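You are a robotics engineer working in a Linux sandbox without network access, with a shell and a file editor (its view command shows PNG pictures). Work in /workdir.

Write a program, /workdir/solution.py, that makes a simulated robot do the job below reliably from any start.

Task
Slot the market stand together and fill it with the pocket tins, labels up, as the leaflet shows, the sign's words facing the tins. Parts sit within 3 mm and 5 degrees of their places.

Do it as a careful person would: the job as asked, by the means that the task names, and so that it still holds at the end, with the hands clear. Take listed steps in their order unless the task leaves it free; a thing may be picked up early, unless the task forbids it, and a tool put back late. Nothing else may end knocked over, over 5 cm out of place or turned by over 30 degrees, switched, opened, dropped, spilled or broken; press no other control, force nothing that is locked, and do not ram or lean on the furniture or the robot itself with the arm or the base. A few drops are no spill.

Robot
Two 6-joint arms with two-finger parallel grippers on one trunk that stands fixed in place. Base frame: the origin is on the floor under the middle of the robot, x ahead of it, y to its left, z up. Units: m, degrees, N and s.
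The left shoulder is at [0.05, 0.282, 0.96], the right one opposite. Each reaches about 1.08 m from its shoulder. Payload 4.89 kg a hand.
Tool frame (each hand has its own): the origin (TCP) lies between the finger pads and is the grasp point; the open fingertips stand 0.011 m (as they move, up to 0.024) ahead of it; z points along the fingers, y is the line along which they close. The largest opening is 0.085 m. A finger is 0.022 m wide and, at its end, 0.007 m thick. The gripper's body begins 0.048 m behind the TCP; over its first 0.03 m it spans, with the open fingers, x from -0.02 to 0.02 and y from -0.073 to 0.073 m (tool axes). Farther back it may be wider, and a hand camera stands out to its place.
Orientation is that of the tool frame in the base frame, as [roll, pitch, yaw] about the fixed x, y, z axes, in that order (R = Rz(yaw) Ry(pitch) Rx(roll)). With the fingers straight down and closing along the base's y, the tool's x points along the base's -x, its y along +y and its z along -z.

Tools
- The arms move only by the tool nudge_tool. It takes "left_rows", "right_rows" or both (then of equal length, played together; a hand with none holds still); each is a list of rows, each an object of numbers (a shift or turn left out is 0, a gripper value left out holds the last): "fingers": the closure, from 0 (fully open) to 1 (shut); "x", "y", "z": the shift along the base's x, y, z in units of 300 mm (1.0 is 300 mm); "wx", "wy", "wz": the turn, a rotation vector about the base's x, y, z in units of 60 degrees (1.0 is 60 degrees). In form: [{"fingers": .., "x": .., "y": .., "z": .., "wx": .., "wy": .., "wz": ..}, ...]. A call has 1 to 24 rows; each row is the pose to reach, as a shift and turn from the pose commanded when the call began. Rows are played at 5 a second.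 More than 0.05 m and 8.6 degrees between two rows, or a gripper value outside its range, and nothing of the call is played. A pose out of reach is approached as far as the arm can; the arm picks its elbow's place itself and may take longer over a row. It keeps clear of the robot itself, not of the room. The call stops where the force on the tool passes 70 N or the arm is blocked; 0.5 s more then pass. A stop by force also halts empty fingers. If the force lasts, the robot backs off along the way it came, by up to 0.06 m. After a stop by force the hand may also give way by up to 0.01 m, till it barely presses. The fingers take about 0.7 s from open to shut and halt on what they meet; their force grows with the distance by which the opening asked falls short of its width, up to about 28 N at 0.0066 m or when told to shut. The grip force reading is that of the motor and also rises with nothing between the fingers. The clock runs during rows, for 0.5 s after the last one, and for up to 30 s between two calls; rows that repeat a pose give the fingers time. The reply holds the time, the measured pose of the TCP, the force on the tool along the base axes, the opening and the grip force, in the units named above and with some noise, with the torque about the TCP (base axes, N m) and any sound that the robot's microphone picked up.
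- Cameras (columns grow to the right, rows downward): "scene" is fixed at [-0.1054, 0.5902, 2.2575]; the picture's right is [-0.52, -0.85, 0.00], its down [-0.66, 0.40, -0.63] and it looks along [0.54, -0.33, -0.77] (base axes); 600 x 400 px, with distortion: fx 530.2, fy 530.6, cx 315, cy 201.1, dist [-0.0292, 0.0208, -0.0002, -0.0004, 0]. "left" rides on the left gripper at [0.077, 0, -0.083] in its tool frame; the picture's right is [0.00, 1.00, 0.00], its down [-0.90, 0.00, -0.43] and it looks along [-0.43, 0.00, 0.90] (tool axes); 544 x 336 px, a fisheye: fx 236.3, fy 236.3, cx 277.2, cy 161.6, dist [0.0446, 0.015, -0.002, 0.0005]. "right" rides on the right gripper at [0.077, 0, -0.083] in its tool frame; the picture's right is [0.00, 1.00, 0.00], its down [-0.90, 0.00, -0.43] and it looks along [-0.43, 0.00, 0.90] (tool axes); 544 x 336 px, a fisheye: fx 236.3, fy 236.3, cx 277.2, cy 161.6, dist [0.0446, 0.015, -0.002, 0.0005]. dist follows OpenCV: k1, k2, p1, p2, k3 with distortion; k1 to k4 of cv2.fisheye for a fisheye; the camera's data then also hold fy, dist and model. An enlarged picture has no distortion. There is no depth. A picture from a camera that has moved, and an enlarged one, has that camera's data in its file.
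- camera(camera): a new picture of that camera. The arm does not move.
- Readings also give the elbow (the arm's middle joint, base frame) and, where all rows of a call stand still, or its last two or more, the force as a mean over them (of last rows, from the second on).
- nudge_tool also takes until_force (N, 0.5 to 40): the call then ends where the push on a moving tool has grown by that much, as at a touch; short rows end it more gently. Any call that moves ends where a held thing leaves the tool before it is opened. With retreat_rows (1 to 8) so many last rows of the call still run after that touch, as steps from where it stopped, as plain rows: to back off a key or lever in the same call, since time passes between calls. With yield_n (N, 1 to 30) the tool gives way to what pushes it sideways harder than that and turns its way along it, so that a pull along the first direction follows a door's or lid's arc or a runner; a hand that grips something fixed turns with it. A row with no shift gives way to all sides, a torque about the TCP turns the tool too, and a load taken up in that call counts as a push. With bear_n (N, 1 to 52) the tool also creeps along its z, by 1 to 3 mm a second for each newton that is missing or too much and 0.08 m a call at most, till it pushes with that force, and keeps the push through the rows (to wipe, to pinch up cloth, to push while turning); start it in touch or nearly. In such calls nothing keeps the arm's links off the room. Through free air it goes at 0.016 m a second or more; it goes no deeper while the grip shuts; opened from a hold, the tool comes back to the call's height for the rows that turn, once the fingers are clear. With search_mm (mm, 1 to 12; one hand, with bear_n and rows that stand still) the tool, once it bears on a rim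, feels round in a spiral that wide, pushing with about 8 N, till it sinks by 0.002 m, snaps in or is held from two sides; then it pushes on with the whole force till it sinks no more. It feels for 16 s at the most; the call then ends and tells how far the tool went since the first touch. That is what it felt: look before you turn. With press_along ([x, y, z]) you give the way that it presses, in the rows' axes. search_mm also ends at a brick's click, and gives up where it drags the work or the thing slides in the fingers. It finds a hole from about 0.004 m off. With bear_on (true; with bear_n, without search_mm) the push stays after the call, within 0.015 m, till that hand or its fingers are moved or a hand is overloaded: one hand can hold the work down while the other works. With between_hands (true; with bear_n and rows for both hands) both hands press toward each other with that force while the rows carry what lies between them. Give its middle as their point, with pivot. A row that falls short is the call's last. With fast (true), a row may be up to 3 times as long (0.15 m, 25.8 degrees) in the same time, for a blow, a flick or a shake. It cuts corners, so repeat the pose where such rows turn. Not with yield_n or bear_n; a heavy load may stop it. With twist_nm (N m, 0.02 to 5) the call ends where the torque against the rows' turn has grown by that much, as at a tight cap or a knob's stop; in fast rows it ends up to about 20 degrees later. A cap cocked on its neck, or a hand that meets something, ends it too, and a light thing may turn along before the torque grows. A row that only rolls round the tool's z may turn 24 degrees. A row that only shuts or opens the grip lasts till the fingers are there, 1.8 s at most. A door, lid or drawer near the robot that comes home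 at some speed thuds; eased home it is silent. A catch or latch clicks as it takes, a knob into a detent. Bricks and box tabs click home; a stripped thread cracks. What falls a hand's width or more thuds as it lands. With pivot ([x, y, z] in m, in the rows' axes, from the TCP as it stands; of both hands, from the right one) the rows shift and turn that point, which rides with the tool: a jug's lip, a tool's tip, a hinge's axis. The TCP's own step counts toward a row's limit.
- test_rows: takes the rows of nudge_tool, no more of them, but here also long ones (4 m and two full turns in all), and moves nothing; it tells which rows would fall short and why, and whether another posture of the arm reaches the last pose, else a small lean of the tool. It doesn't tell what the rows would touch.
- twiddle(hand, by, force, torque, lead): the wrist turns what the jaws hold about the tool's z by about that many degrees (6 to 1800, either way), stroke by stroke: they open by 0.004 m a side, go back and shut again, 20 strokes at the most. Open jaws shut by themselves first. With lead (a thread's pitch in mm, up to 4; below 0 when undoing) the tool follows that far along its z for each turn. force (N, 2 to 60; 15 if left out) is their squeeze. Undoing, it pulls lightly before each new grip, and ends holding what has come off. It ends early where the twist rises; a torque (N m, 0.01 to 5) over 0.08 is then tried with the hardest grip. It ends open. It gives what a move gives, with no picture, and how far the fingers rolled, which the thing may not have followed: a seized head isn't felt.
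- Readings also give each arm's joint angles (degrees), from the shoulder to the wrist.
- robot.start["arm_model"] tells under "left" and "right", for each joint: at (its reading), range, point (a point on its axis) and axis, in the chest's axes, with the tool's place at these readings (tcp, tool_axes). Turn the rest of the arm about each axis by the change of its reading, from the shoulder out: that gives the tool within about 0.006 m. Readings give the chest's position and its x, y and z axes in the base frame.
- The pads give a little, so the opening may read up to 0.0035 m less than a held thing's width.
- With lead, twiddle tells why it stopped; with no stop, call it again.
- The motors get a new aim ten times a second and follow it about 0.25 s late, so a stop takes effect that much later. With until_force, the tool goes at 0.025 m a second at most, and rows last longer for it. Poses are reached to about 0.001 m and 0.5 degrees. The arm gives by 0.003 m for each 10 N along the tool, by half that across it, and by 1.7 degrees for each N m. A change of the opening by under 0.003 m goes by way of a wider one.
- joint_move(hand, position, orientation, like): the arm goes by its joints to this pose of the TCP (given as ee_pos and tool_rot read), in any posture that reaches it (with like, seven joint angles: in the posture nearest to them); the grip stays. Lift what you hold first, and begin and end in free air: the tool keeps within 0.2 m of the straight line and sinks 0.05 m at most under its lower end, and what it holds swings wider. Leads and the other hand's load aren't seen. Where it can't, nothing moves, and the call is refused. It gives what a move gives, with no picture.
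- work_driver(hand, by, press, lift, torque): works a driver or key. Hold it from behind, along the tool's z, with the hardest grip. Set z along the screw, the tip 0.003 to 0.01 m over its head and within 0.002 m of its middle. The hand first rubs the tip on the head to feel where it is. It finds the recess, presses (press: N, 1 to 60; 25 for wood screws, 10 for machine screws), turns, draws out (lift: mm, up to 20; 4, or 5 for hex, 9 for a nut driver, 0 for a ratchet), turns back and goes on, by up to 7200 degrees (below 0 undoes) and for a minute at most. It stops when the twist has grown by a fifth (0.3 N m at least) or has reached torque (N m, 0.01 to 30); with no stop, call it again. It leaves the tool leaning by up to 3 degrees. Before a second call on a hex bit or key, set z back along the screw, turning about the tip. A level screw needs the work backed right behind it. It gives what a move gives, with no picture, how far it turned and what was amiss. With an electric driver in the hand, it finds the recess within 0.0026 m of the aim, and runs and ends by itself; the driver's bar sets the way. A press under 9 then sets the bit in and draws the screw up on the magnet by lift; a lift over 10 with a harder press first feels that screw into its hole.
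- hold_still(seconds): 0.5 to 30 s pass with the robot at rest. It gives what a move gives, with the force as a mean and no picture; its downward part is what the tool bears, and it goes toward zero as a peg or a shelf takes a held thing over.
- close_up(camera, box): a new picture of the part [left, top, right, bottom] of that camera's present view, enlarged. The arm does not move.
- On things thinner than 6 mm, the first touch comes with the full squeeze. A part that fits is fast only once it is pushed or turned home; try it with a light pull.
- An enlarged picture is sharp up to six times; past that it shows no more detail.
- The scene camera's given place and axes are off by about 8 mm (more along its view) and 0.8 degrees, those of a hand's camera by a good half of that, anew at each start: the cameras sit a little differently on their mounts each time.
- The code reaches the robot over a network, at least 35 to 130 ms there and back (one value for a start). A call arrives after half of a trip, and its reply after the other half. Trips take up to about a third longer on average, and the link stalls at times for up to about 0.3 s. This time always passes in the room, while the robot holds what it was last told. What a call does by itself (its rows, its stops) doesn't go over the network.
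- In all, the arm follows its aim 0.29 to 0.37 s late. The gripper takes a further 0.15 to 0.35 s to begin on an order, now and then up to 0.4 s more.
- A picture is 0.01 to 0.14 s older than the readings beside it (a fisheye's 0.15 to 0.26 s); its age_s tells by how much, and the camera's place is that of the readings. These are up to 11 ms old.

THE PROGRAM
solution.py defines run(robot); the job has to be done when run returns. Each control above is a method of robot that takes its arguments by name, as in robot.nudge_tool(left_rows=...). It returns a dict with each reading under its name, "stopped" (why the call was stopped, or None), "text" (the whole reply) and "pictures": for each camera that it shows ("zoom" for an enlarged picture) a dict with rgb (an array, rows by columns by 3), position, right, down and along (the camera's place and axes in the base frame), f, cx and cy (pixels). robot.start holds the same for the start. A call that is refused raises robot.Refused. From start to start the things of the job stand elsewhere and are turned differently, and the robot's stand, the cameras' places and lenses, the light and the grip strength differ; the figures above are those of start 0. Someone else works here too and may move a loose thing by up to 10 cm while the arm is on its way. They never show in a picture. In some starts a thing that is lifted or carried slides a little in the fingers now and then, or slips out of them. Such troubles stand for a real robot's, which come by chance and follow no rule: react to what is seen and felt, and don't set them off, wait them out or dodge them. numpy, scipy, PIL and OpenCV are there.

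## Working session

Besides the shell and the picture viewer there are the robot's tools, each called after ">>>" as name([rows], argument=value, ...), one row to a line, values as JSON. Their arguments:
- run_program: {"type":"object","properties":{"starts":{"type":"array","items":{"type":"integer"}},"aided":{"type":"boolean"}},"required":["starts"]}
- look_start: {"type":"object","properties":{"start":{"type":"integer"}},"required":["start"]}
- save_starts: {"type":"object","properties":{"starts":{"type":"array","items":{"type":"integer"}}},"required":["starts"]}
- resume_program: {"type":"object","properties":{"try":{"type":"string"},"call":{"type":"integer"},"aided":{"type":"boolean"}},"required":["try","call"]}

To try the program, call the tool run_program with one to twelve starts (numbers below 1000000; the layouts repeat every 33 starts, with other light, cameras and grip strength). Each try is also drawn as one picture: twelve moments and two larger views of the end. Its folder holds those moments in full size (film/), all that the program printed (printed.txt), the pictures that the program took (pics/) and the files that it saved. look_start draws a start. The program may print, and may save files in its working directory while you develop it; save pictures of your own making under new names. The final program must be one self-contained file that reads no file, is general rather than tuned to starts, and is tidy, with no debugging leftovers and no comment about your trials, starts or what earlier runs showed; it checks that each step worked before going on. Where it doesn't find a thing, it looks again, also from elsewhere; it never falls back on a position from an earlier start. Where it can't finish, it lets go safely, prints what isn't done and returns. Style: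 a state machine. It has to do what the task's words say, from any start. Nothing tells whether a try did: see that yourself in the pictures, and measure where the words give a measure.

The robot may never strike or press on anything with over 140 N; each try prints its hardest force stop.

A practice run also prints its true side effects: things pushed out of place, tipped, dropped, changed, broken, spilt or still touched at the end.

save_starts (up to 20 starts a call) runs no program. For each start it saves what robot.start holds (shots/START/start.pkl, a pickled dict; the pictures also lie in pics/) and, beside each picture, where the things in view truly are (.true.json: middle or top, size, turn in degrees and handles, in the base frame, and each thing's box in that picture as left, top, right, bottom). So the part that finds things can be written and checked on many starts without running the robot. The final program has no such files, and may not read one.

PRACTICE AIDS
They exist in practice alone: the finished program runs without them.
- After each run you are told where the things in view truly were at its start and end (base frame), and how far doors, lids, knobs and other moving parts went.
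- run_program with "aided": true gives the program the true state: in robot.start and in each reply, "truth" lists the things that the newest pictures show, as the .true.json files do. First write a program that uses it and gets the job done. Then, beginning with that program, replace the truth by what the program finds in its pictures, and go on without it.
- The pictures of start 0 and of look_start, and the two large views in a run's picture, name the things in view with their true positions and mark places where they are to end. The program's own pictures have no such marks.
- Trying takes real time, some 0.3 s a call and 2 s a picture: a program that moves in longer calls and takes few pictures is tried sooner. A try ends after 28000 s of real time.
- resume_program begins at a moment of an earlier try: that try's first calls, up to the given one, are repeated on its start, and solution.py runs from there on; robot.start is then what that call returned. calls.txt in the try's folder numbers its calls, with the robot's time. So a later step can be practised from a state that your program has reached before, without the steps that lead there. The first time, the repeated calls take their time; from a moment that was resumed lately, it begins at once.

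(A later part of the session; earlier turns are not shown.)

>>> run_program(starts=[508,502,511,512,513,514,515,516,517,518,519,520])

```text
start 508: the program ran to its end; ended at 752 s after 346 calls; force stops 0; side effects: none; picture: runs/038_start508/film.png
truly, at the start (base frame, m): stand plinth middle [0.838, 0.002, 0.751], turned -90.0 degrees; stepped side middle [0.837, -0.368, 0.825], turned -90.0 degrees; stepped side middle [0.837, -0.42, 0.825], turned -90.0 degrees; tin shelf middle [0.804, 0.394, 0.762], turned 6.0 degrees; calendula pocket tin middle [0.772, -0.246, 0.758], turned 93.0 degrees; calendula pocket tin middle [0.714, -0.263, 0.758], turned -91.0 degrees; calendula pocket tin middle [0.913, -0.19, 0.758], turned -16.0 degrees; tin shelf middle [0.811, 0.317, 0.762], turned 6.0 degrees; comfrey pocket tin middle [0.727, -0.168, 0.758], turned -49.0 degrees; comfrey pocket tin middle [0.686, -0.368, 0.755], turned -169.0 degrees; comfrey pocket tin middle [0.652, -0.257, 0.749], turned 93.0 degrees; tin shelf middle [0.819, 0.239, 0.762], turned 6.0 degrees; lavender pocket tin middle [0.664, -0.034, 0.749], turned -27.0 degrees; lavender pocket tin middle [0.651, -0.141, 0.749], turned 60.0 degrees; lavender pocket tin middle [0.826, -0.167, 0.758], turned 160.0 degrees; green sign middle [0.826, 0.169, 0.78], turned 6.0 degrees
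truly, at the end (base frame, m): stand plinth middle [0.838, 0.002, 0.751], turned -90.0 degrees; stepped side middle [0.845, 0.1, 0.824], turned -90.0 degrees; stepped side middle [0.844, -0.096, 0.824], turned -90.0 degrees; tin shelf middle [0.773, 0.002, 0.787], turned -90.0 degrees; calendula pocket tin middle [0.772, 0.002, 0.797], turned 108.0 degrees; calendula pocket tin middle [0.772, 0.062, 0.797], turned -76.0 degrees; calendula pocket tin middle [0.773, -0.059, 0.797], turned -31.0 degrees; tin shelf middle [0.832, 0.002, 0.817], turned -90.0 degrees; comfrey pocket tin middle [0.832, -0.059, 0.827], turned -49.0 degrees; comfrey pocket tin middle [0.833, 0.001, 0.827], turned -142.0 degrees; comfrey pocket tin middle [0.832, 0.062, 0.827], turned 108.0 degrees; tin shelf middle [0.889, 0.002, 0.847], turned -90.0 degrees; lavender pocket tin middle [0.889, 0.002, 0.857], turned -28.0 degrees; lavender pocket tin middle [0.888, 0.062, 0.857], turned 60.0 degrees; lavender pocket tin middle [0.889, -0.058, 0.857], turned 100.0 degrees; green sign middle [0.932, 0.001, 0.899], turned -90.0 degrees
The stand is assembled and filled.
346 752s cpu 115 s

start 502: the program ran to its end; ended at 767 s after 358 calls; force stops 0; side effects: none; picture: runs/038_start502/film.png
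truly, at the start (base frame, m): stand plinth middle [0.838, -0.048, 0.751], turned -90.0 degrees; stepped side middle [0.837, -0.418, 0.825], turned -90.0 degrees; stepped side middle [0.837, -0.47, 0.825], turned -90.0 degrees; tin shelf middle [0.833, 0.356, 0.762], turned 0.0 degrees; calendula pocket tin middle [0.752, -0.34, 0.758], turned -131.0 degrees; calendula pocket tin middle [0.639, -0.344, 0.749], turned -80.0 degrees; calendula pocket tin middle [0.664, -0.18, 0.749], turned 60.0 degrees; tin shelf middle [0.833, 0.278, 0.762], turned 0.0 degrees; comfrey pocket tin middle [0.793, -0.22, 0.758], turned 118.0 degrees; comfrey pocket tin middle [0.833, -0.36, 0.758], turned 47.0 degrees; comfrey pocket tin middle [0.913, -0.3, 0.758], turned 84.0 degrees; tin shelf middle [0.833, 0.2, 0.762], turned 0.0 degrees; lavender pocket tin middle [0.654, -0.258, 0.749], turned 147.0 degrees; lavender pocket tin middle [0.692, -0.437, 0.757], turned 61.0 degrees; lavender pocket tin middle [1.01, -0.405, 0.749], turned 5.0 degrees; green sign middle [0.833, 0.13, 0.78], turned 0.0 degrees
truly, at the end (base frame, m): stand plinth middle [0.838, -0.048, 0.751], turned -90.0 degrees; stepped side middle [0.844, 0.05, 0.824], turned -90.0 degrees; stepped side middle [0.845, -0.146, 0.824], turned -90.0 degrees; tin shelf middle [0.773, -0.048, 0.787], turned -90.0 degrees; calendula pocket tin middle [0.773, 0.011, 0.797], turned -101.0 degrees; calendula pocket tin middle [0.774, -0.108, 0.797], turned -65.0 degrees; calendula pocket tin middle [0.773, -0.049, 0.797], turned 75.0 degrees; tin shelf middle [0.832, -0.048, 0.817], turned 90.0 degrees; comfrey pocket tin middle [0.831, -0.047, 0.827], turned 132.0 degrees; comfrey pocket tin middle [0.831, 0.013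, 0.827], turned 77.0 degrees; comfrey pocket tin middle [0.832, -0.107, 0.827], turned 84.0 degrees; tin shelf middle [0.889, -0.048, 0.847], turned -90.0 degrees; lavender pocket tin middle [0.888, 0.012, 0.857], turned 163.0 degrees; lavender pocket tin middle [0.889, -0.047, 0.857], turned 88.0 degrees; lavender pocket tin middle [0.889, -0.107, 0.857], turned 20.0 degrees; green sign middle [0.931, -0.049, 0.899], turned -90.0 degrees
The stand is assembled and filled.
358 767s cpu 101 s

start 511: the program ran to its end; ended at 746 s after 338 calls; force stops 0; side effects: none; picture: runs/038_start511/film.png
truly, at the start (base frame, m): stand plinth middle [0.838, -0.048, 0.751], turned -90.0 degrees; stepped side middle [0.837, -0.418, 0.825], turned -90.0 degrees; stepped side middle [0.837, -0.47, 0.825], turned -90.0 degrees; tin shelf middle [0.818, 0.361, 0.762], turned 4.0 degrees; calendula pocket tin middle [0.797, -0.199, 0.756], turned 79.0 degrees; calendula pocket tin middle [1.007, -0.357, 0.749], turned -177.0 degrees; calendula pocket tin middle [0.77, -0.279, 0.758], turned -119.0 degrees; tin shelf middle [0.823, 0.283, 0.762], turned 4.0 degrees; comfrey pocket tin middle [0.655, -0.038, 0.749], turned -8.0 degrees; comfrey pocket tin middle [0.674, -0.141, 0.749], turned -123.0 degrees; comfrey pocket tin middle [0.913, -0.3, 0.758], turned 84.0 degrees; tin shelf middle [0.828, 0.205, 0.762], turned 4.0 degrees; lavender pocket tin middle [0.664, -0.247, 0.749], turned -63.0 degrees; lavender pocket tin middle [0.668, -0.384, 0.749], turned 2.0 degrees; lavender pocket tin middle [0.913, -0.36, 0.758], turned -176.0 degrees; green sign middle [0.832, 0.136, 0.78], turned 4.0 degrees
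truly, at the end (base frame, m): stand plinth middle [0.838, -0.048, 0.751], turned -90.0 degrees; stepped side middle [0.845, 0.05, 0.824], turned -90.0 degrees; stepped side middle [0.846, -0.146, 0.824], turned -90.0 degrees; tin shelf middle [0.775, -0.049, 0.787], turned -90.0 degrees; calendula pocket tin middle [0.775, -0.048, 0.797], turned 21.0 degrees; calendula pocket tin middle [0.774, -0.109, 0.797], turned -147.0 degrees; calendula pocket tin middle [0.775, 0.012, 0.797], turned -104.0 degrees; tin shelf middle [0.833, -0.048, 0.817], turned -90.0 degrees; comfrey pocket tin middle [0.833, -0.049, 0.827], turned -8.0 degrees; comfrey pocket tin middle [0.833, 0.012, 0.827], turned -123.0 degrees; comfrey pocket tin middle [0.833, -0.108, 0.827], turned 54.0 degrees; tin shelf middle [0.891, -0.048, 0.847], turned -90.0 degrees; lavender pocket tin middle [0.891, 0.011, 0.857], turned -48.0 degrees; lavender pocket tin middle [0.891, -0.049, 0.857], turned 32.0 degrees; lavender pocket tin middle [0.891, -0.108, 0.857], turned -176.0 degrees; green sign middle [0.932, -0.049, 0.899], turned -90.0 degrees
The stand is assembled and filled.
338 746s cpu 113 s

start 512: the program ran to its end; ended at 685 s after 334 calls; force stops 0; side effects: none; picture: runs/038_start512/film.png
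truly, at the start (base frame, m): stand plinth middle [0.665, -0.52, 0.751], turned -135.0 degrees; stepped side middle [0.402, -0.781, 0.825], turned -135.0 degrees; stepped side middle [0.366, -0.818, 0.825], turned -135.0 degrees; tin shelf middle [0.928, -0.21, 0.762], turned -42.0 degrees; calendula pocket tin middle [0.483, -0.695, 0.758], turned -135.0 degrees; calendula pocket tin middle [0.293, -0.625, 0.749], turned 165.0 degrees; calendula pocket tin middle [0.465, -0.576, 0.758], turned 30.0 degrees; tin shelf middle [0.876, -0.268, 0.762], turned -42.0 degrees; comfrey pocket tin middle [0.487, -0.441, 0.749], turned -72.0 degrees; comfrey pocket tin middle [0.356, -0.564, 0.749], turned 101.0 degrees; comfrey pocket tin middle [0.383, -0.686, 0.758], turned -61.0 degrees; tin shelf middle [0.824, -0.326, 0.762], turned -42.0 degrees; lavender pocket tin middle [0.525, -0.653, 0.758], turned 65.0 degrees; lavender pocket tin middle [0.594, -0.363, 0.749], turned -122.0 degrees; lavender pocket tin middle [0.497, -0.794, 0.758], turned 139.0 degrees; green sign middle [0.778, -0.379, 0.78], turned -42.0 degrees
truly, at the end (base frame, m): stand plinth middle [0.665, -0.52, 0.751], turned -135.0 degrees; stepped side middle [0.739, -0.457, 0.824], turned -135.0 degrees; stepped side middle [0.6, -0.594, 0.824], turned -135.0 degrees; tin shelf middle [0.619, -0.476, 0.787], turned 45.0 degrees; calendula pocket tin middle [0.663, -0.435, 0.797], turned -150.0 degrees; calendula pocket tin middle [0.577, -0.518, 0.797], turned -15.0 degrees; calendula pocket tin middle [0.619, -0.476, 0.797], turned 44.0 degrees; tin shelf middle [0.66, -0.516, 0.817], turned 45.0 degrees; comfrey pocket tin middle [0.661, -0.516, 0.827], turned -87.0 degrees; comfrey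 pocket tin middle [0.618, -0.559, 0.827], turned -95.0 degrees; comfrey pocket tin middle [0.702, -0.474, 0.827], turned -31.0 degrees; tin shelf middle [0.701, -0.557, 0.847], turned 45.0 degrees; lavender pocket tin middle [0.66, -0.599, 0.857], turned 35.0 degrees; lavender pocket tin middle [0.702, -0.557, 0.857], turned -137.0 degrees; lavender pocket tin middle [0.744, -0.515, 0.857], turned 169.0 degrees; green sign middle [0.732, -0.586, 0.899], turned -135.0 degrees
The stand is assembled and filled.
334 685s cpu 88 s

start 513: the program ran to its end; ended at 694 s after 326 calls; force stops 0; side effects: none; picture: runs/038_start513/film.png
truly, at the start (base frame, m): stand plinth middle [0.838, 0.002, 0.751], turned -90.0 degrees; stepped side middle [0.837, -0.368, 0.825], turned -90.0 degrees; stepped side middle [0.837, -0.42, 0.825], turned -90.0 degrees; tin shelf middle [0.833, 0.411, 0.762], turned -7.0 degrees; calendula pocket tin middle [0.833, -0.25, 0.758], turned -90.0 degrees; calendula pocket tin middle [0.662, -0.288, 0.749], turned -156.0 degrees; calendula pocket tin middle [0.913, -0.19, 0.758], turned -16.0 degrees; tin shelf middle [0.824, 0.333, 0.762], turned -7.0 degrees; comfrey pocket tin middle [0.664, 0.104, 0.749], turned -67.0 degrees; comfrey pocket tin middle [0.655, -0.385, 0.749], turned 97.0 degrees; comfrey pocket tin middle [0.659, -0.143, 0.749], turned 67.0 degrees; tin shelf middle [0.814, 0.256, 0.762], turned -7.0 degrees; lavender pocket tin middle [0.782, -0.174, 0.758], turned -18.0 degrees; lavender pocket tin middle [0.76, -0.294, 0.758], turned 160.0 degrees; lavender pocket tin middle [0.913, -0.31, 0.758], turned -176.0 degrees; green sign middle [0.806, 0.186, 0.78], turned -7.0 degrees
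truly, at the end (base frame, m): stand plinth middle [0.838, 0.002, 0.751], turned -90.0 degrees; stepped side middle [0.845, 0.1, 0.824], turned -90.0 degrees; stepped side middle [0.845, -0.096, 0.824], turned -90.0 degrees; tin shelf middle [0.774, 0.002, 0.787], turned -90.0 degrees; calendula pocket tin middle [0.773, 0.002, 0.797], turned -74.0 degrees; calendula pocket tin middle [0.774, 0.063, 0.797], turned -141.0 degrees; calendula pocket tin middle [0.773, -0.059, 0.797], turned -31.0 degrees; tin shelf middle [0.831, 0.002, 0.817], turned -90.0 degrees; comfrey pocket tin middle [0.83, -0.058, 0.827], turned -68.0 degrees; comfrey pocket tin middle [0.83, 0.062, 0.827], turned 127.0 degrees; comfrey pocket tin middle [0.83, 0.002, 0.827], turned 67.0 degrees; tin shelf middle [0.89, 0.002, 0.847], turned -90.0 degrees; lavender pocket tin middle [0.89, 0.002, 0.857], turned -3.0 degrees; lavender pocket tin middle [0.89, 0.062, 0.857], turned 175.0 degrees; lavender pocket tin middle [0.889, -0.058, 0.857], turned 169.0 degrees; green sign middle [0.932, 0.001, 0.899], turned -90.0 degrees
The stand is assembled and filled.
326 694s cpu 87 s

start 514: the program ran to its end; ended at 691 s after 326 calls; force stops 0; side effects: none; picture: runs/038_start514/film.png
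truly, at the start (base frame, m): stand plinth middle [0.838, 0.002, 0.751], turned -90.0 degrees; stepped side middle [0.837, -0.368, 0.825], turned -90.0 degrees; stepped side middle [0.837, -0.42, 0.825], turned -90.0 degrees; tin shelf middle [0.808, 0.394, 0.762], turned 4.0 degrees; calendula pocket tin middle [0.783, -0.314, 0.758], turned 178.0 degrees; calendula pocket tin middle [0.691, -0.37, 0.756], turned -28.0 degrees; calendula pocket tin middle [0.913, -0.19, 0.758], turned -16.0 degrees; tin shelf middle [0.813, 0.316, 0.762], turned 4.0 degrees; comfrey pocket tin middle [0.753, -0.19, 0.758], turned 10.0 degrees; comfrey pocket tin middle [0.67, -0.154, 0.749], turned -38.0 degrees; comfrey pocket tin middle [0.913, -0.25, 0.758], turned 84.0 degrees; tin shelf middle [0.818, 0.238, 0.762], turned 4.0 degrees; lavender pocket tin middle [0.817, -0.179, 0.758], turned 79.0 degrees; lavender pocket tin middle [0.673, 0.003, 0.749], turned 147.0 degrees; lavender pocket tin middle [0.652, -0.225, 0.749], turned -32.0 degrees; green sign middle [0.822, 0.168, 0.78], turned 4.0 degrees
truly, at the end (base frame, m): stand plinth middle [0.838, 0.002, 0.751], turned -90.0 degrees; stepped side middle [0.846, 0.1, 0.824], turned -90.0 degrees; stepped side middle [0.845, -0.096, 0.824], turned -90.0 degrees; tin shelf middle [0.774, 0.002, 0.787], turned -90.0 degrees; calendula pocket tin middle [0.773, 0.001, 0.797], turned -151.0 degrees; calendula pocket tin middle [0.775, 0.061, 0.797], turned 4.0 degrees; calendula pocket tin middle [0.775, -0.058, 0.797], turned -31.0 degrees; tin shelf middle [0.833, 0.001, 0.817], turned -90.0 degrees; comfrey pocket tin middle [0.832, 0.001, 0.827], turned 25.0 degrees; comfrey pocket tin middle [0.832, 0.061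, 0.827], turned -38.0 degrees; comfrey pocket tin middle [0.831, -0.059, 0.827], turned 99.0 degrees; tin shelf middle [0.89, 0.001, 0.847], turned -90.0 degrees; lavender pocket tin middle [0.889, -0.059, 0.857], turned 34.0 degrees; lavender pocket tin middle [0.89, 0.061, 0.857], turned 177.0 degrees; lavender pocket tin middle [0.889, 0.0, 0.857], turned -17.0 degrees; green sign middle [0.932, 0.001, 0.899], turned -90.0 degrees
The stand is assembled and filled.
326 690s cpu 102 s

start 515: the program ran to its end; ended at 700 s after 312 calls; force stops 0; side effects: none; picture: runs/038_start515/film.png
truly, at the start (base frame, m): stand plinth middle [0.838, -0.048, 0.751], turned -90.0 degrees; stepped side middle [0.837, -0.418, 0.825], turned -90.0 degrees; stepped side middle [0.837, -0.47, 0.825], turned -90.0 degrees; tin shelf middle [0.82, 0.348, 0.762], turned 3.0 degrees; calendula pocket tin middle [0.833, -0.3, 0.758], turned -90.0 degrees; calendula pocket tin middle [0.649, -0.328, 0.749], turned 176.0 degrees; calendula pocket tin middle [0.913, -0.24, 0.758], turned -16.0 degrees; tin shelf middle [0.824, 0.27, 0.762], turned 3.0 degrees; comfrey pocket tin middle [0.658, 0.029, 0.749], turned 117.0 degrees; comfrey pocket tin middle [0.648, -0.162, 0.749], turned 179.0 degrees; comfrey pocket tin middle [0.913, -0.3, 0.758], turned 84.0 degrees; tin shelf middle [0.829, 0.192, 0.762], turned 3.0 degrees; lavender pocket tin middle [0.817, -0.218, 0.758], turned 61.0 degrees; lavender pocket tin middle [0.653, -0.235, 0.749], turned -135.0 degrees; lavender pocket tin middle [0.742, -0.322, 0.758], turned 121.0 degrees; green sign middle [0.832, 0.122, 0.78], turned 3.0 degrees
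truly, at the end (base frame, m): stand plinth middle [0.838, -0.048, 0.751], turned -90.0 degrees; stepped side middle [0.845, 0.05, 0.824], turned -90.0 degrees; stepped side middle [0.845, -0.146, 0.824], turned -90.0 degrees; tin shelf middle [0.774, -0.047, 0.787], turned -90.0 degrees; calendula pocket tin middle [0.774, -0.048, 0.797], turned -75.0 degrees; calendula pocket tin middle [0.774, 0.012, 0.797], turned -170.0 degrees; calendula pocket tin middle [0.775, -0.107, 0.797], turned -46.0 degrees; tin shelf middle [0.832, -0.048, 0.817], turned -90.0 degrees; comfrey pocket tin middle [0.832, -0.048, 0.827], turned 117.0 degrees; comfrey pocket tin middle [0.832, 0.011, 0.827], turned 180.0 degrees; comfrey pocket tin middle [0.832, -0.107, 0.827], turned 83.0 degrees; tin shelf middle [0.89, -0.047, 0.847], turned -90.0 degrees; lavender pocket tin middle [0.891, -0.108, 0.857], turned 1.0 degrees; lavender pocket tin middle [0.891, 0.012, 0.857], turned -121.0 degrees; lavender pocket tin middle [0.891, -0.047, 0.857], turned 136.0 degrees; green sign middle [0.932, -0.049, 0.899], turned -90.0 degrees
The stand is assembled and filled.
312 700s cpu 105 s

start 516: the program ran to its end; ended at 740 s after 338 calls; force stops 0; side effects: none; picture: runs/038_start516/film.png
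truly, at the start (base frame, m): stand plinth middle [0.838, -0.048, 0.751], turned -90.0 degrees; stepped side middle [0.837, -0.418, 0.825], turned -90.0 degrees; stepped side middle [0.837, -0.47, 0.825], turned -90.0 degrees; tin shelf middle [0.82, 0.34, 0.762], turned -4.0 degrees; calendula pocket tin middle [0.825, -0.273, 0.758], turned -168.0 degrees; calendula pocket tin middle [0.646, -0.085, 0.749], turned -37.0 degrees; calendula pocket tin middle [0.913, -0.24, 0.758], turned -16.0 degrees; tin shelf middle [0.814, 0.262, 0.762], turned -4.0 degrees; comfrey pocket tin middle [0.677, -0.169, 0.749], turned -9.0 degrees; comfrey pocket tin middle [0.643, -0.328, 0.749], turned -25.0 degrees; comfrey pocket tin middle [0.913, -0.3, 0.758], turned 84.0 degrees; tin shelf middle [0.809, 0.184, 0.762], turned -4.0 degrees; lavender pocket tin middle [1.014, -0.32, 0.749], turned 35.0 degrees; lavender pocket tin middle [0.745, -0.211, 0.758], turned -172.0 degrees; lavender pocket tin middle [0.747, -0.292, 0.758], turned 57.0 degrees; green sign middle [0.804, 0.114, 0.78], turned -4.0 degrees
truly, at the end (base frame, m): stand plinth middle [0.838, -0.048, 0.751], turned -90.0 degrees; stepped side middle [0.845, 0.05, 0.824], turned -90.0 degrees; stepped side middle [0.845, -0.146, 0.824], turned -90.0 degrees; tin shelf middle [0.774, -0.048, 0.787], turned -90.0 degrees; calendula pocket tin middle [0.774, -0.049, 0.797], turned -153.0 degrees; calendula pocket tin middle [0.774, 0.011, 0.797], turned -37.0 degrees; calendula pocket tin middle [0.774, -0.108, 0.797], turned -46.0 degrees; tin shelf middle [0.832, -0.048, 0.817], turned -90.0 degrees; comfrey pocket tin middle [0.831, -0.047, 0.827], turned -9.0 degrees; comfrey pocket tin middle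 [0.832, 0.012, 0.827], turned -10.0 degrees; comfrey pocket tin middle [0.832, -0.108, 0.827], turned 84.0 degrees; tin shelf middle [0.889, -0.048, 0.847], turned -90.0 degrees; lavender pocket tin middle [0.889, -0.109, 0.857], turned 50.0 degrees; lavender pocket tin middle [0.889, -0.048, 0.857], turned 174.0 degrees; lavender pocket tin middle [0.89, 0.012, 0.857], turned 72.0 degrees; green sign middle [0.932, -0.049, 0.899], turned -90.0 degrees
The stand is assembled and filled.
338 740s cpu 102 s

start 517: the program ran to its end; ended at 685 s after 326 calls; force stops 0; side effects: none; picture: runs/038_start517/film.png
truly, at the start (base frame, m): stand plinth middle [0.838, 0.002, 0.751], turned -90.0 degrees; stepped side middle [0.837, -0.368, 0.825], turned -90.0 degrees; stepped side middle [0.837, -0.42, 0.825], turned -90.0 degrees; tin shelf middle [0.828, 0.41, 0.762], turned 4.0 degrees; calendula pocket tin middle [0.655, -0.3, 0.749], turned 90.0 degrees; calendula pocket tin middle [0.841, -0.475, 0.749], turned 40.0 degrees; calendula pocket tin middle [0.913, -0.19, 0.758], turned -16.0 degrees; tin shelf middle [0.834, 0.332, 0.762], turned 4.0 degrees; comfrey pocket tin middle [0.662, -0.209, 0.749], turned -70.0 degrees; comfrey pocket tin middle [0.65, -0.135, 0.749], turned 31.0 degrees; comfrey pocket tin middle [0.913, -0.25, 0.758], turned 84.0 degrees; tin shelf middle [0.839, 0.254, 0.762], turned 4.0 degrees; lavender pocket tin middle [0.654, 0.049, 0.749], turned -123.0 degrees; lavender pocket tin middle [0.747, -0.181, 0.758], turned 2.0 degrees; lavender pocket tin middle [0.759, -0.313, 0.758], turned -100.0 degrees; green sign middle [0.844, 0.184, 0.78], turned 4.0 degrees
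truly, at the end (base frame, m): stand plinth middle [0.838, 0.002, 0.751], turned -90.0 degrees; stepped side middle [0.846, 0.1, 0.824], turned -90.0 degrees; stepped side middle [0.846, -0.096, 0.824], turned -90.0 degrees; tin shelf middle [0.775, 0.002, 0.787], turned -90.0 degrees; calendula pocket tin middle [0.775, 0.062, 0.797], turned 105.0 degrees; calendula pocket tin middle [0.774, 0.002, 0.797], turned 144.0 degrees; calendula pocket tin middle [0.774, -0.057, 0.797], turned -31.0 degrees; tin shelf middle [0.832, 0.002, 0.817], turned -90.0 degrees; comfrey pocket tin middle [0.832, 0.062, 0.827], turned -55.0 degrees; comfrey pocket tin middle [0.833, 0.002, 0.827], turned 31.0 degrees; comfrey pocket tin middle [0.833, -0.058, 0.827], turned 99.0 degrees; tin shelf middle [0.891, 0.002, 0.847], turned -90.0 degrees; lavender pocket tin middle [0.891, 0.063, 0.857], turned -93.0 degrees; lavender pocket tin middle [0.89, -0.058, 0.857], turned -12.0 degrees; lavender pocket tin middle [0.892, 0.002, 0.857], turned -70.0 degrees; green sign middle [0.933, 0.001, 0.899], turned -90.0 degrees
The stand is assembled and filled.
326 685s cpu 95 s

start 518: the program ran to its end; ended at 686 s after 328 calls; force stops 0; side effects: none; picture: runs/038_start518/film.png
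truly, at the start (base frame, m): stand plinth middle [0.838, 0.002, 0.751], turned -90.0 degrees; stepped side middle [0.837, -0.368, 0.825], turned -90.0 degrees; stepped side middle [0.837, -0.42, 0.825], turned -90.0 degrees; tin shelf middle [0.823, 0.408, 0.762], turned -5.0 degrees; calendula pocket tin middle [0.736, -0.165, 0.758], turned -24.0 degrees; calendula pocket tin middle [0.644, -0.185, 0.749], turned 4.0 degrees; calendula pocket tin middle [0.666, -0.019, 0.749], turned 128.0 degrees; tin shelf middle [0.816, 0.33, 0.762], turned -5.0 degrees; comfrey pocket tin middle [0.739, -0.298, 0.758], turned 111.0 degrees; comfrey pocket tin middle [0.744, -0.508, 0.749], turned -175.0 degrees; comfrey pocket tin middle [0.913, -0.25, 0.758], turned 84.0 degrees; tin shelf middle [0.809, 0.252, 0.762], turned -5.0 degrees; lavender pocket tin middle [0.817, -0.231, 0.758], turned 159.0 degrees; lavender pocket tin middle [0.652, -0.359, 0.749], turned 21.0 degrees; lavender pocket tin middle [0.913, -0.31, 0.758], turned -176.0 degrees; green sign middle [0.803, 0.183, 0.78], turned -5.0 degrees
truly, at the end (base frame, m): stand plinth middle [0.838, 0.002, 0.751], turned -90.0 degrees; stepped side middle [0.845, 0.1, 0.824], turned -90.0 degrees; stepped side middle [0.846, -0.096, 0.824], turned -90.0 degrees; tin shelf middle [0.775, 0.002, 0.787], turned -90.0 degrees; calendula pocket tin middle [0.775, -0.059, 0.797], turned -24.0 degrees; calendula pocket tin middle [0.775, 0.001, 0.797], turned 3.0 degrees; calendula pocket tin middle [0.775, 0.061, 0.797], turned 128.0 degrees; tin shelf middle [0.833, 0.002, 0.817], turned -90.0 degrees; comfrey pocket tin middle [0.833, 0.061, 0.827], turned 126.0 degrees; comfrey pocket tin middle [0.834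, -0.058, 0.827], turned -69.0 degrees; comfrey pocket tin middle [0.833, 0.002, 0.827], turned 72.0 degrees; tin shelf middle [0.891, 0.002, 0.847], turned -90.0 degrees; lavender pocket tin middle [0.892, 0.003, 0.857], turned 174.0 degrees; lavender pocket tin middle [0.891, 0.062, 0.857], turned 51.0 degrees; lavender pocket tin middle [0.892, -0.058, 0.857], turned -176.0 degrees; green sign middle [0.932, 0.001, 0.899], turned -90.0 degrees
The stand is assembled and filled.
328 686s cpu 99 s

start 519: the program ran to its end; ended at 713 s after 334 calls; force stops 0; side effects: none; picture: runs/038_start519/film.png
truly, at the start (base frame, m): stand plinth middle [0.888, 0.002, 0.751], turned -90.0 degrees; stepped side middle [0.887, -0.368, 0.825], turned -90.0 degrees; stepped side middle [0.887, -0.42, 0.825], turned -90.0 degrees; tin shelf middle [0.854, 0.4, 0.762], turned 6.0 degrees; calendula pocket tin middle [0.883, -0.25, 0.758], turned -90.0 degrees; calendula pocket tin middle [0.702, -0.374, 0.749], turned 78.0 degrees; calendula pocket tin middle [0.963, -0.19, 0.758], turned -16.0 degrees; tin shelf middle [0.862, 0.323, 0.762], turned 6.0 degrees; comfrey pocket tin middle [0.85, -0.179, 0.758], turned -89.0 degrees; comfrey pocket tin middle [0.805, -0.27, 0.758], turned 50.0 degrees; comfrey pocket tin middle [0.963, -0.25, 0.758], turned 84.0 degrees; tin shelf middle [0.871, 0.245, 0.762], turned 6.0 degrees; lavender pocket tin middle [0.741, -0.216, 0.756], turned 90.0 degrees; lavender pocket tin middle [0.693, -0.142, 0.749], turned -51.0 degrees; lavender pocket tin middle [0.963, -0.31, 0.758], turned -176.0 degrees; green sign middle [0.879, 0.176, 0.78], turned 6.0 degrees
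truly, at the end (base frame, m): stand plinth middle [0.888, 0.002, 0.751], turned -90.0 degrees; stepped side middle [0.896, 0.1, 0.824], turned -90.0 degrees; stepped side middle [0.895, -0.096, 0.824], turned -90.0 degrees; tin shelf middle [0.824, 0.001, 0.787], turned -90.0 degrees; calendula pocket tin middle [0.824, 0.003, 0.797], turned -75.0 degrees; calendula pocket tin middle [0.823, 0.062, 0.797], turned 108.0 degrees; calendula pocket tin middle [0.823, -0.059, 0.797], turned -31.0 degrees; tin shelf middle [0.883, 0.002, 0.817], turned -90.0 degrees; comfrey pocket tin middle [0.883, 0.001, 0.827], turned -89.0 degrees; comfrey pocket tin middle [0.882, 0.062, 0.827], turned 65.0 degrees; comfrey pocket tin middle [0.884, -0.058, 0.827], turned 54.0 degrees; tin shelf middle [0.941, 0.001, 0.847], turned -90.0 degrees; lavender pocket tin middle [0.941, 0.003, 0.857], turned 105.0 degrees; lavender pocket tin middle [0.94, 0.062, 0.857], turned -51.0 degrees; lavender pocket tin middle [0.942, -0.06, 0.857], turned -161.0 degrees; green sign middle [0.983, 0.001, 0.899], turned -90.0 degrees
The stand is assembled and filled.
334 713s cpu 106 s

start 520: the program ran to its end; ended at 767 s after 351 calls; force stops 0; side effects: none; picture: runs/038_start520/film.png
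truly, at the start (base frame, m): stand plinth middle [0.838, 0.002, 0.751], turned -90.0 degrees; stepped side middle [0.837, -0.368, 0.825], turned -90.0 degrees; stepped side middle [0.837, -0.42, 0.825], turned -90.0 degrees; tin shelf middle [0.834, 0.41, 0.762], turned -4.0 degrees; calendula pocket tin middle [0.813, -0.236, 0.758], turned -11.0 degrees; calendula pocket tin middle [0.648, 0.027, 0.749], turned -54.0 degrees; calendula pocket tin middle [0.913, -0.19, 0.758], turned -16.0 degrees; tin shelf middle [0.829, 0.332, 0.762], turned -4.0 degrees; comfrey pocket tin middle [0.753, -0.19, 0.758], turned 10.0 degrees; comfrey pocket tin middle [0.69, -0.339, 0.756], turned -119.0 degrees; comfrey pocket tin middle [0.913, -0.25, 0.758], turned 84.0 degrees; tin shelf middle [0.824, 0.254, 0.762], turned -4.0 degrees; lavender pocket tin middle [0.661, -0.27, 0.749], turned 168.0 degrees; lavender pocket tin middle [0.775, -0.315, 0.758], turned -2.0 degrees; lavender pocket tin middle [0.667, -0.134, 0.749], turned -100.0 degrees; green sign middle [0.819, 0.184, 0.78], turned -4.0 degrees
truly, at the end (base frame, m): stand plinth middle [0.838, 0.002, 0.751], turned -90.0 degrees; stepped side middle [0.846, 0.1, 0.824], turned -90.0 degrees; stepped side middle [0.844, -0.096, 0.824], turned -90.0 degrees; tin shelf middle [0.774, 0.002, 0.787], turned -91.0 degrees; calendula pocket tin middle [0.774, 0.002, 0.797], turned 3.0 degrees; calendula pocket tin middle [0.775, 0.061, 0.797], turned -33.0 degrees; calendula pocket tin middle [0.774, -0.058, 0.797], turned -31.0 degrees; tin shelf middle [0.832, 0.002, 0.817], turned -90.0 degrees; comfrey pocket tin middle [0.832, 0.003, 0.827], turned 25.0 degrees; comfrey pocket tin middle [0.833, 0.062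, 0.827], turned -106.0 degrees; comfrey pocket tin middle [0.832, -0.058, 0.827], turned 99.0 degrees; tin shelf middle [0.89, 0.003, 0.847], turned -90.0 degrees; lavender pocket tin middle [0.889, 0.062, 0.857], turned -178.0 degrees; lavender pocket tin middle [0.89, -0.057, 0.857], turned -2.0 degrees; lavender pocket tin middle [0.891, 0.002, 0.857], turned -100.0 degrees; green sign middle [0.932, 0.001, 0.899], turned -91.0 degrees
The stand is assembled and filled.
351 767s cpu 113 s
```

```bash
cd /workdir && python3 sm.py 038 | cut -c1-200; grep -h " leaflet " runs/03[78]*/log.txt | cut -c1-100
```

```text
038_start502 pecks 1041111111111111 {'SEARCH': 1, 'RECOVER': 1, 'CHOOSE': 18, 'ALIGN': 17} 358 767s cpu 101 s
     73 169s in hand [ 1.9 0. -22.2] [ 0.1 -5.4 0.2] [87. 86.] 399 pad right 0.2
     129 283s HALTED stopped in row 7 (left hand): the held thing left the tool; the commanded pose is now the measured one
038_start508 pecks 211111111111111 {'CHOOSE': 17, 'ALIGN': 16} 346 752s cpu 115 s
     57 141s in hand [ 2.7 -0.2 -1.8] [-0. -3.2 0.1] [95. 74.] 355 pad right -0.8
     105 241s in hand [-0.4 0.8 -4.3] [-0. 0.1 -0.4] [94.] 139 pad left 0.8
038_start511 pecks 411111111111111 {'CHOOSE': 17, 'ALIGN': 16} 338 746s cpu 113 s
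038_start512 pecks 111111111111111 {'SEARCH': 1, 'CHOOSE': 18} 334 685s cpu 88 s
038_start513 pecks 111111111111111 {'CHOOSE': 17} 326 694s cpu 87 s
038_start514 pecks 111111111111111 {'SEARCH': 1, 'CHOOSE': 18} 326 690s cpu 102 s
     301 634s in hand [-2.8 -0.1 -4.1] [ 0.1 2.9 -0.2] [93. 88.] 243 pad left 0.9
038_start515 pecks 111111111111111 {'CHOOSE': 17} 312 700s cpu 105 s
     175 400s in hand [0.4 0.3 0.4] [-0. -2.8 0. ] [76.] 38 pad right 1.4
038_start516 pecks 111111111111111 {'SEARCH': 1, 'CHOOSE': 18} 338 740s cpu 102 s
038_start517 pecks 111111111111111 {'CHOOSE': 17} 326 685s cpu 95 s
038_start518 pecks 111111111111111 {'SEARCH': 1, 'CHOOSE': 18} 328 686s cpu 99 s
038_start519 pecks 111111111111111 {'CHOOSE': 17} 334 713s cpu 106 s
038_start520 pecks 111111111111111 {'SEARCH': 1, 'CHOOSE': 18} 351 767s cpu 113 s
     350 762s review right side [-0.4 0.6 -0.1] [ 0.1 -0.4 0.3] [58. 68.] 208 True
1|24 62s leaflet ('[198.7   8.  -21. ] [-0.2 29.3 -8.2]', '0.89', np.int64(172))
1|13 34s leaflet ('[187.5   4.7 -18.9] [ 0.1 29.8 -0.1]', '0.98', np.int64(165))
1|23 58s leaflet ('[213.6  49.9 -19.1] [ 0.3 29.5 -9.5]', '0.99', np.int64(167))
1|23 60s leaflet ('[167.  -85.1 -19.3] [ 0.5 29.1  0.3]', '0.98', np.int64(159))
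1|23 60s leaflet ('[206.6  26.2 -22.4] [ 0.2 29.4  1.9]', '0.96', np.int64(172))
1|23 59s leaflet ('[191.5 -30.3 -22. ] [ 0.3 29.9  6.2]', '0.96', np.int64(174))
1|23 60s leaflet ('[187.  -15.2 -20.5] [ 0.1 30.1  2.8]', '0.99', np.int64(185))
1|23 58s leaflet ('[212.1 -48.2 -18. ] [ 0.5 29.  12. ]', '0.98', np.int64(163))
1|23 61s leaflet ('[195.   31.9 -21.7] [ 0.4 29.7 -5.3]', '0.98', np.int64(174))
1|22 56s leaflet ('[ 188.1 -105.9  -20.6] [-0.2 29.2  1.8]', '0.86', np.int64(159))
1|13 36s leaflet ('[185.3 -61.2 -19.5] [ 0.5 29.  -4.9]', '0.98', np.int64(159))
1|23 59s leaflet ('[185.7  -8.3 -19.5] [ 0.4 29.3  5.2]', '0.93', np.int64(157))
1|23 63s leaflet ('[167.5 -84.4 -19.4] [ 0.4 29.1  0.2]', '0.99', np.int64(161))
1|22 58s leaflet ('[ 189.6 -105.2  -21.6] [-0.6 29.2  0.7]', '0.87', np.int64(155))
1|23 62s leaflet ('[197.2 -29.9 -20.6] [ 0.3 29.7 -6.3]', '0.95', np.int64(173))
1|13 38s leaflet ('[202.3  81.8 -19. ] [ 0.3 29.  -2.1]', '0.99', np.int64(139))
1|22 58s leaflet ('[198.   46.3 -19.2] [ 0.2 29.8  0.3]', '0.88', np.int64(170))
1|23 61s leaflet ('[184.5 -76.6 -18.8] [-0.1 28.8  1.5]', '0.96', np.int64(135))
1|23 63s leaflet ('[213.  -32.6 -19.3] [ 0.4 29.2  6.8]', '0.96', np.int64(157))
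1|23 63s leaflet ('[211.   31.5 -19.4] [ 0.4 29.3  3.1]', '0.96', np.int64(160))
1|24 65s leaflet ('[185.1  28.7 -18.9] [ 0.3 29.3  2.1]', '0.96', np.int64(165))
1|23 61s leaflet ('[193.5 -17.8 -20.3] [-0.4 29.6  1.8]', '0.90', np.int64(171))
1|24 67s leaflet ('[206.2  18.3 -18.2] [ 0.2 29.8  2.5]', '0.88', np.int64(172))
1|24 68s leaflet ('[198.9  38.9 -18.3] [ 0.3 29.1 -7. ]', '0.95', np.int64(157))
```

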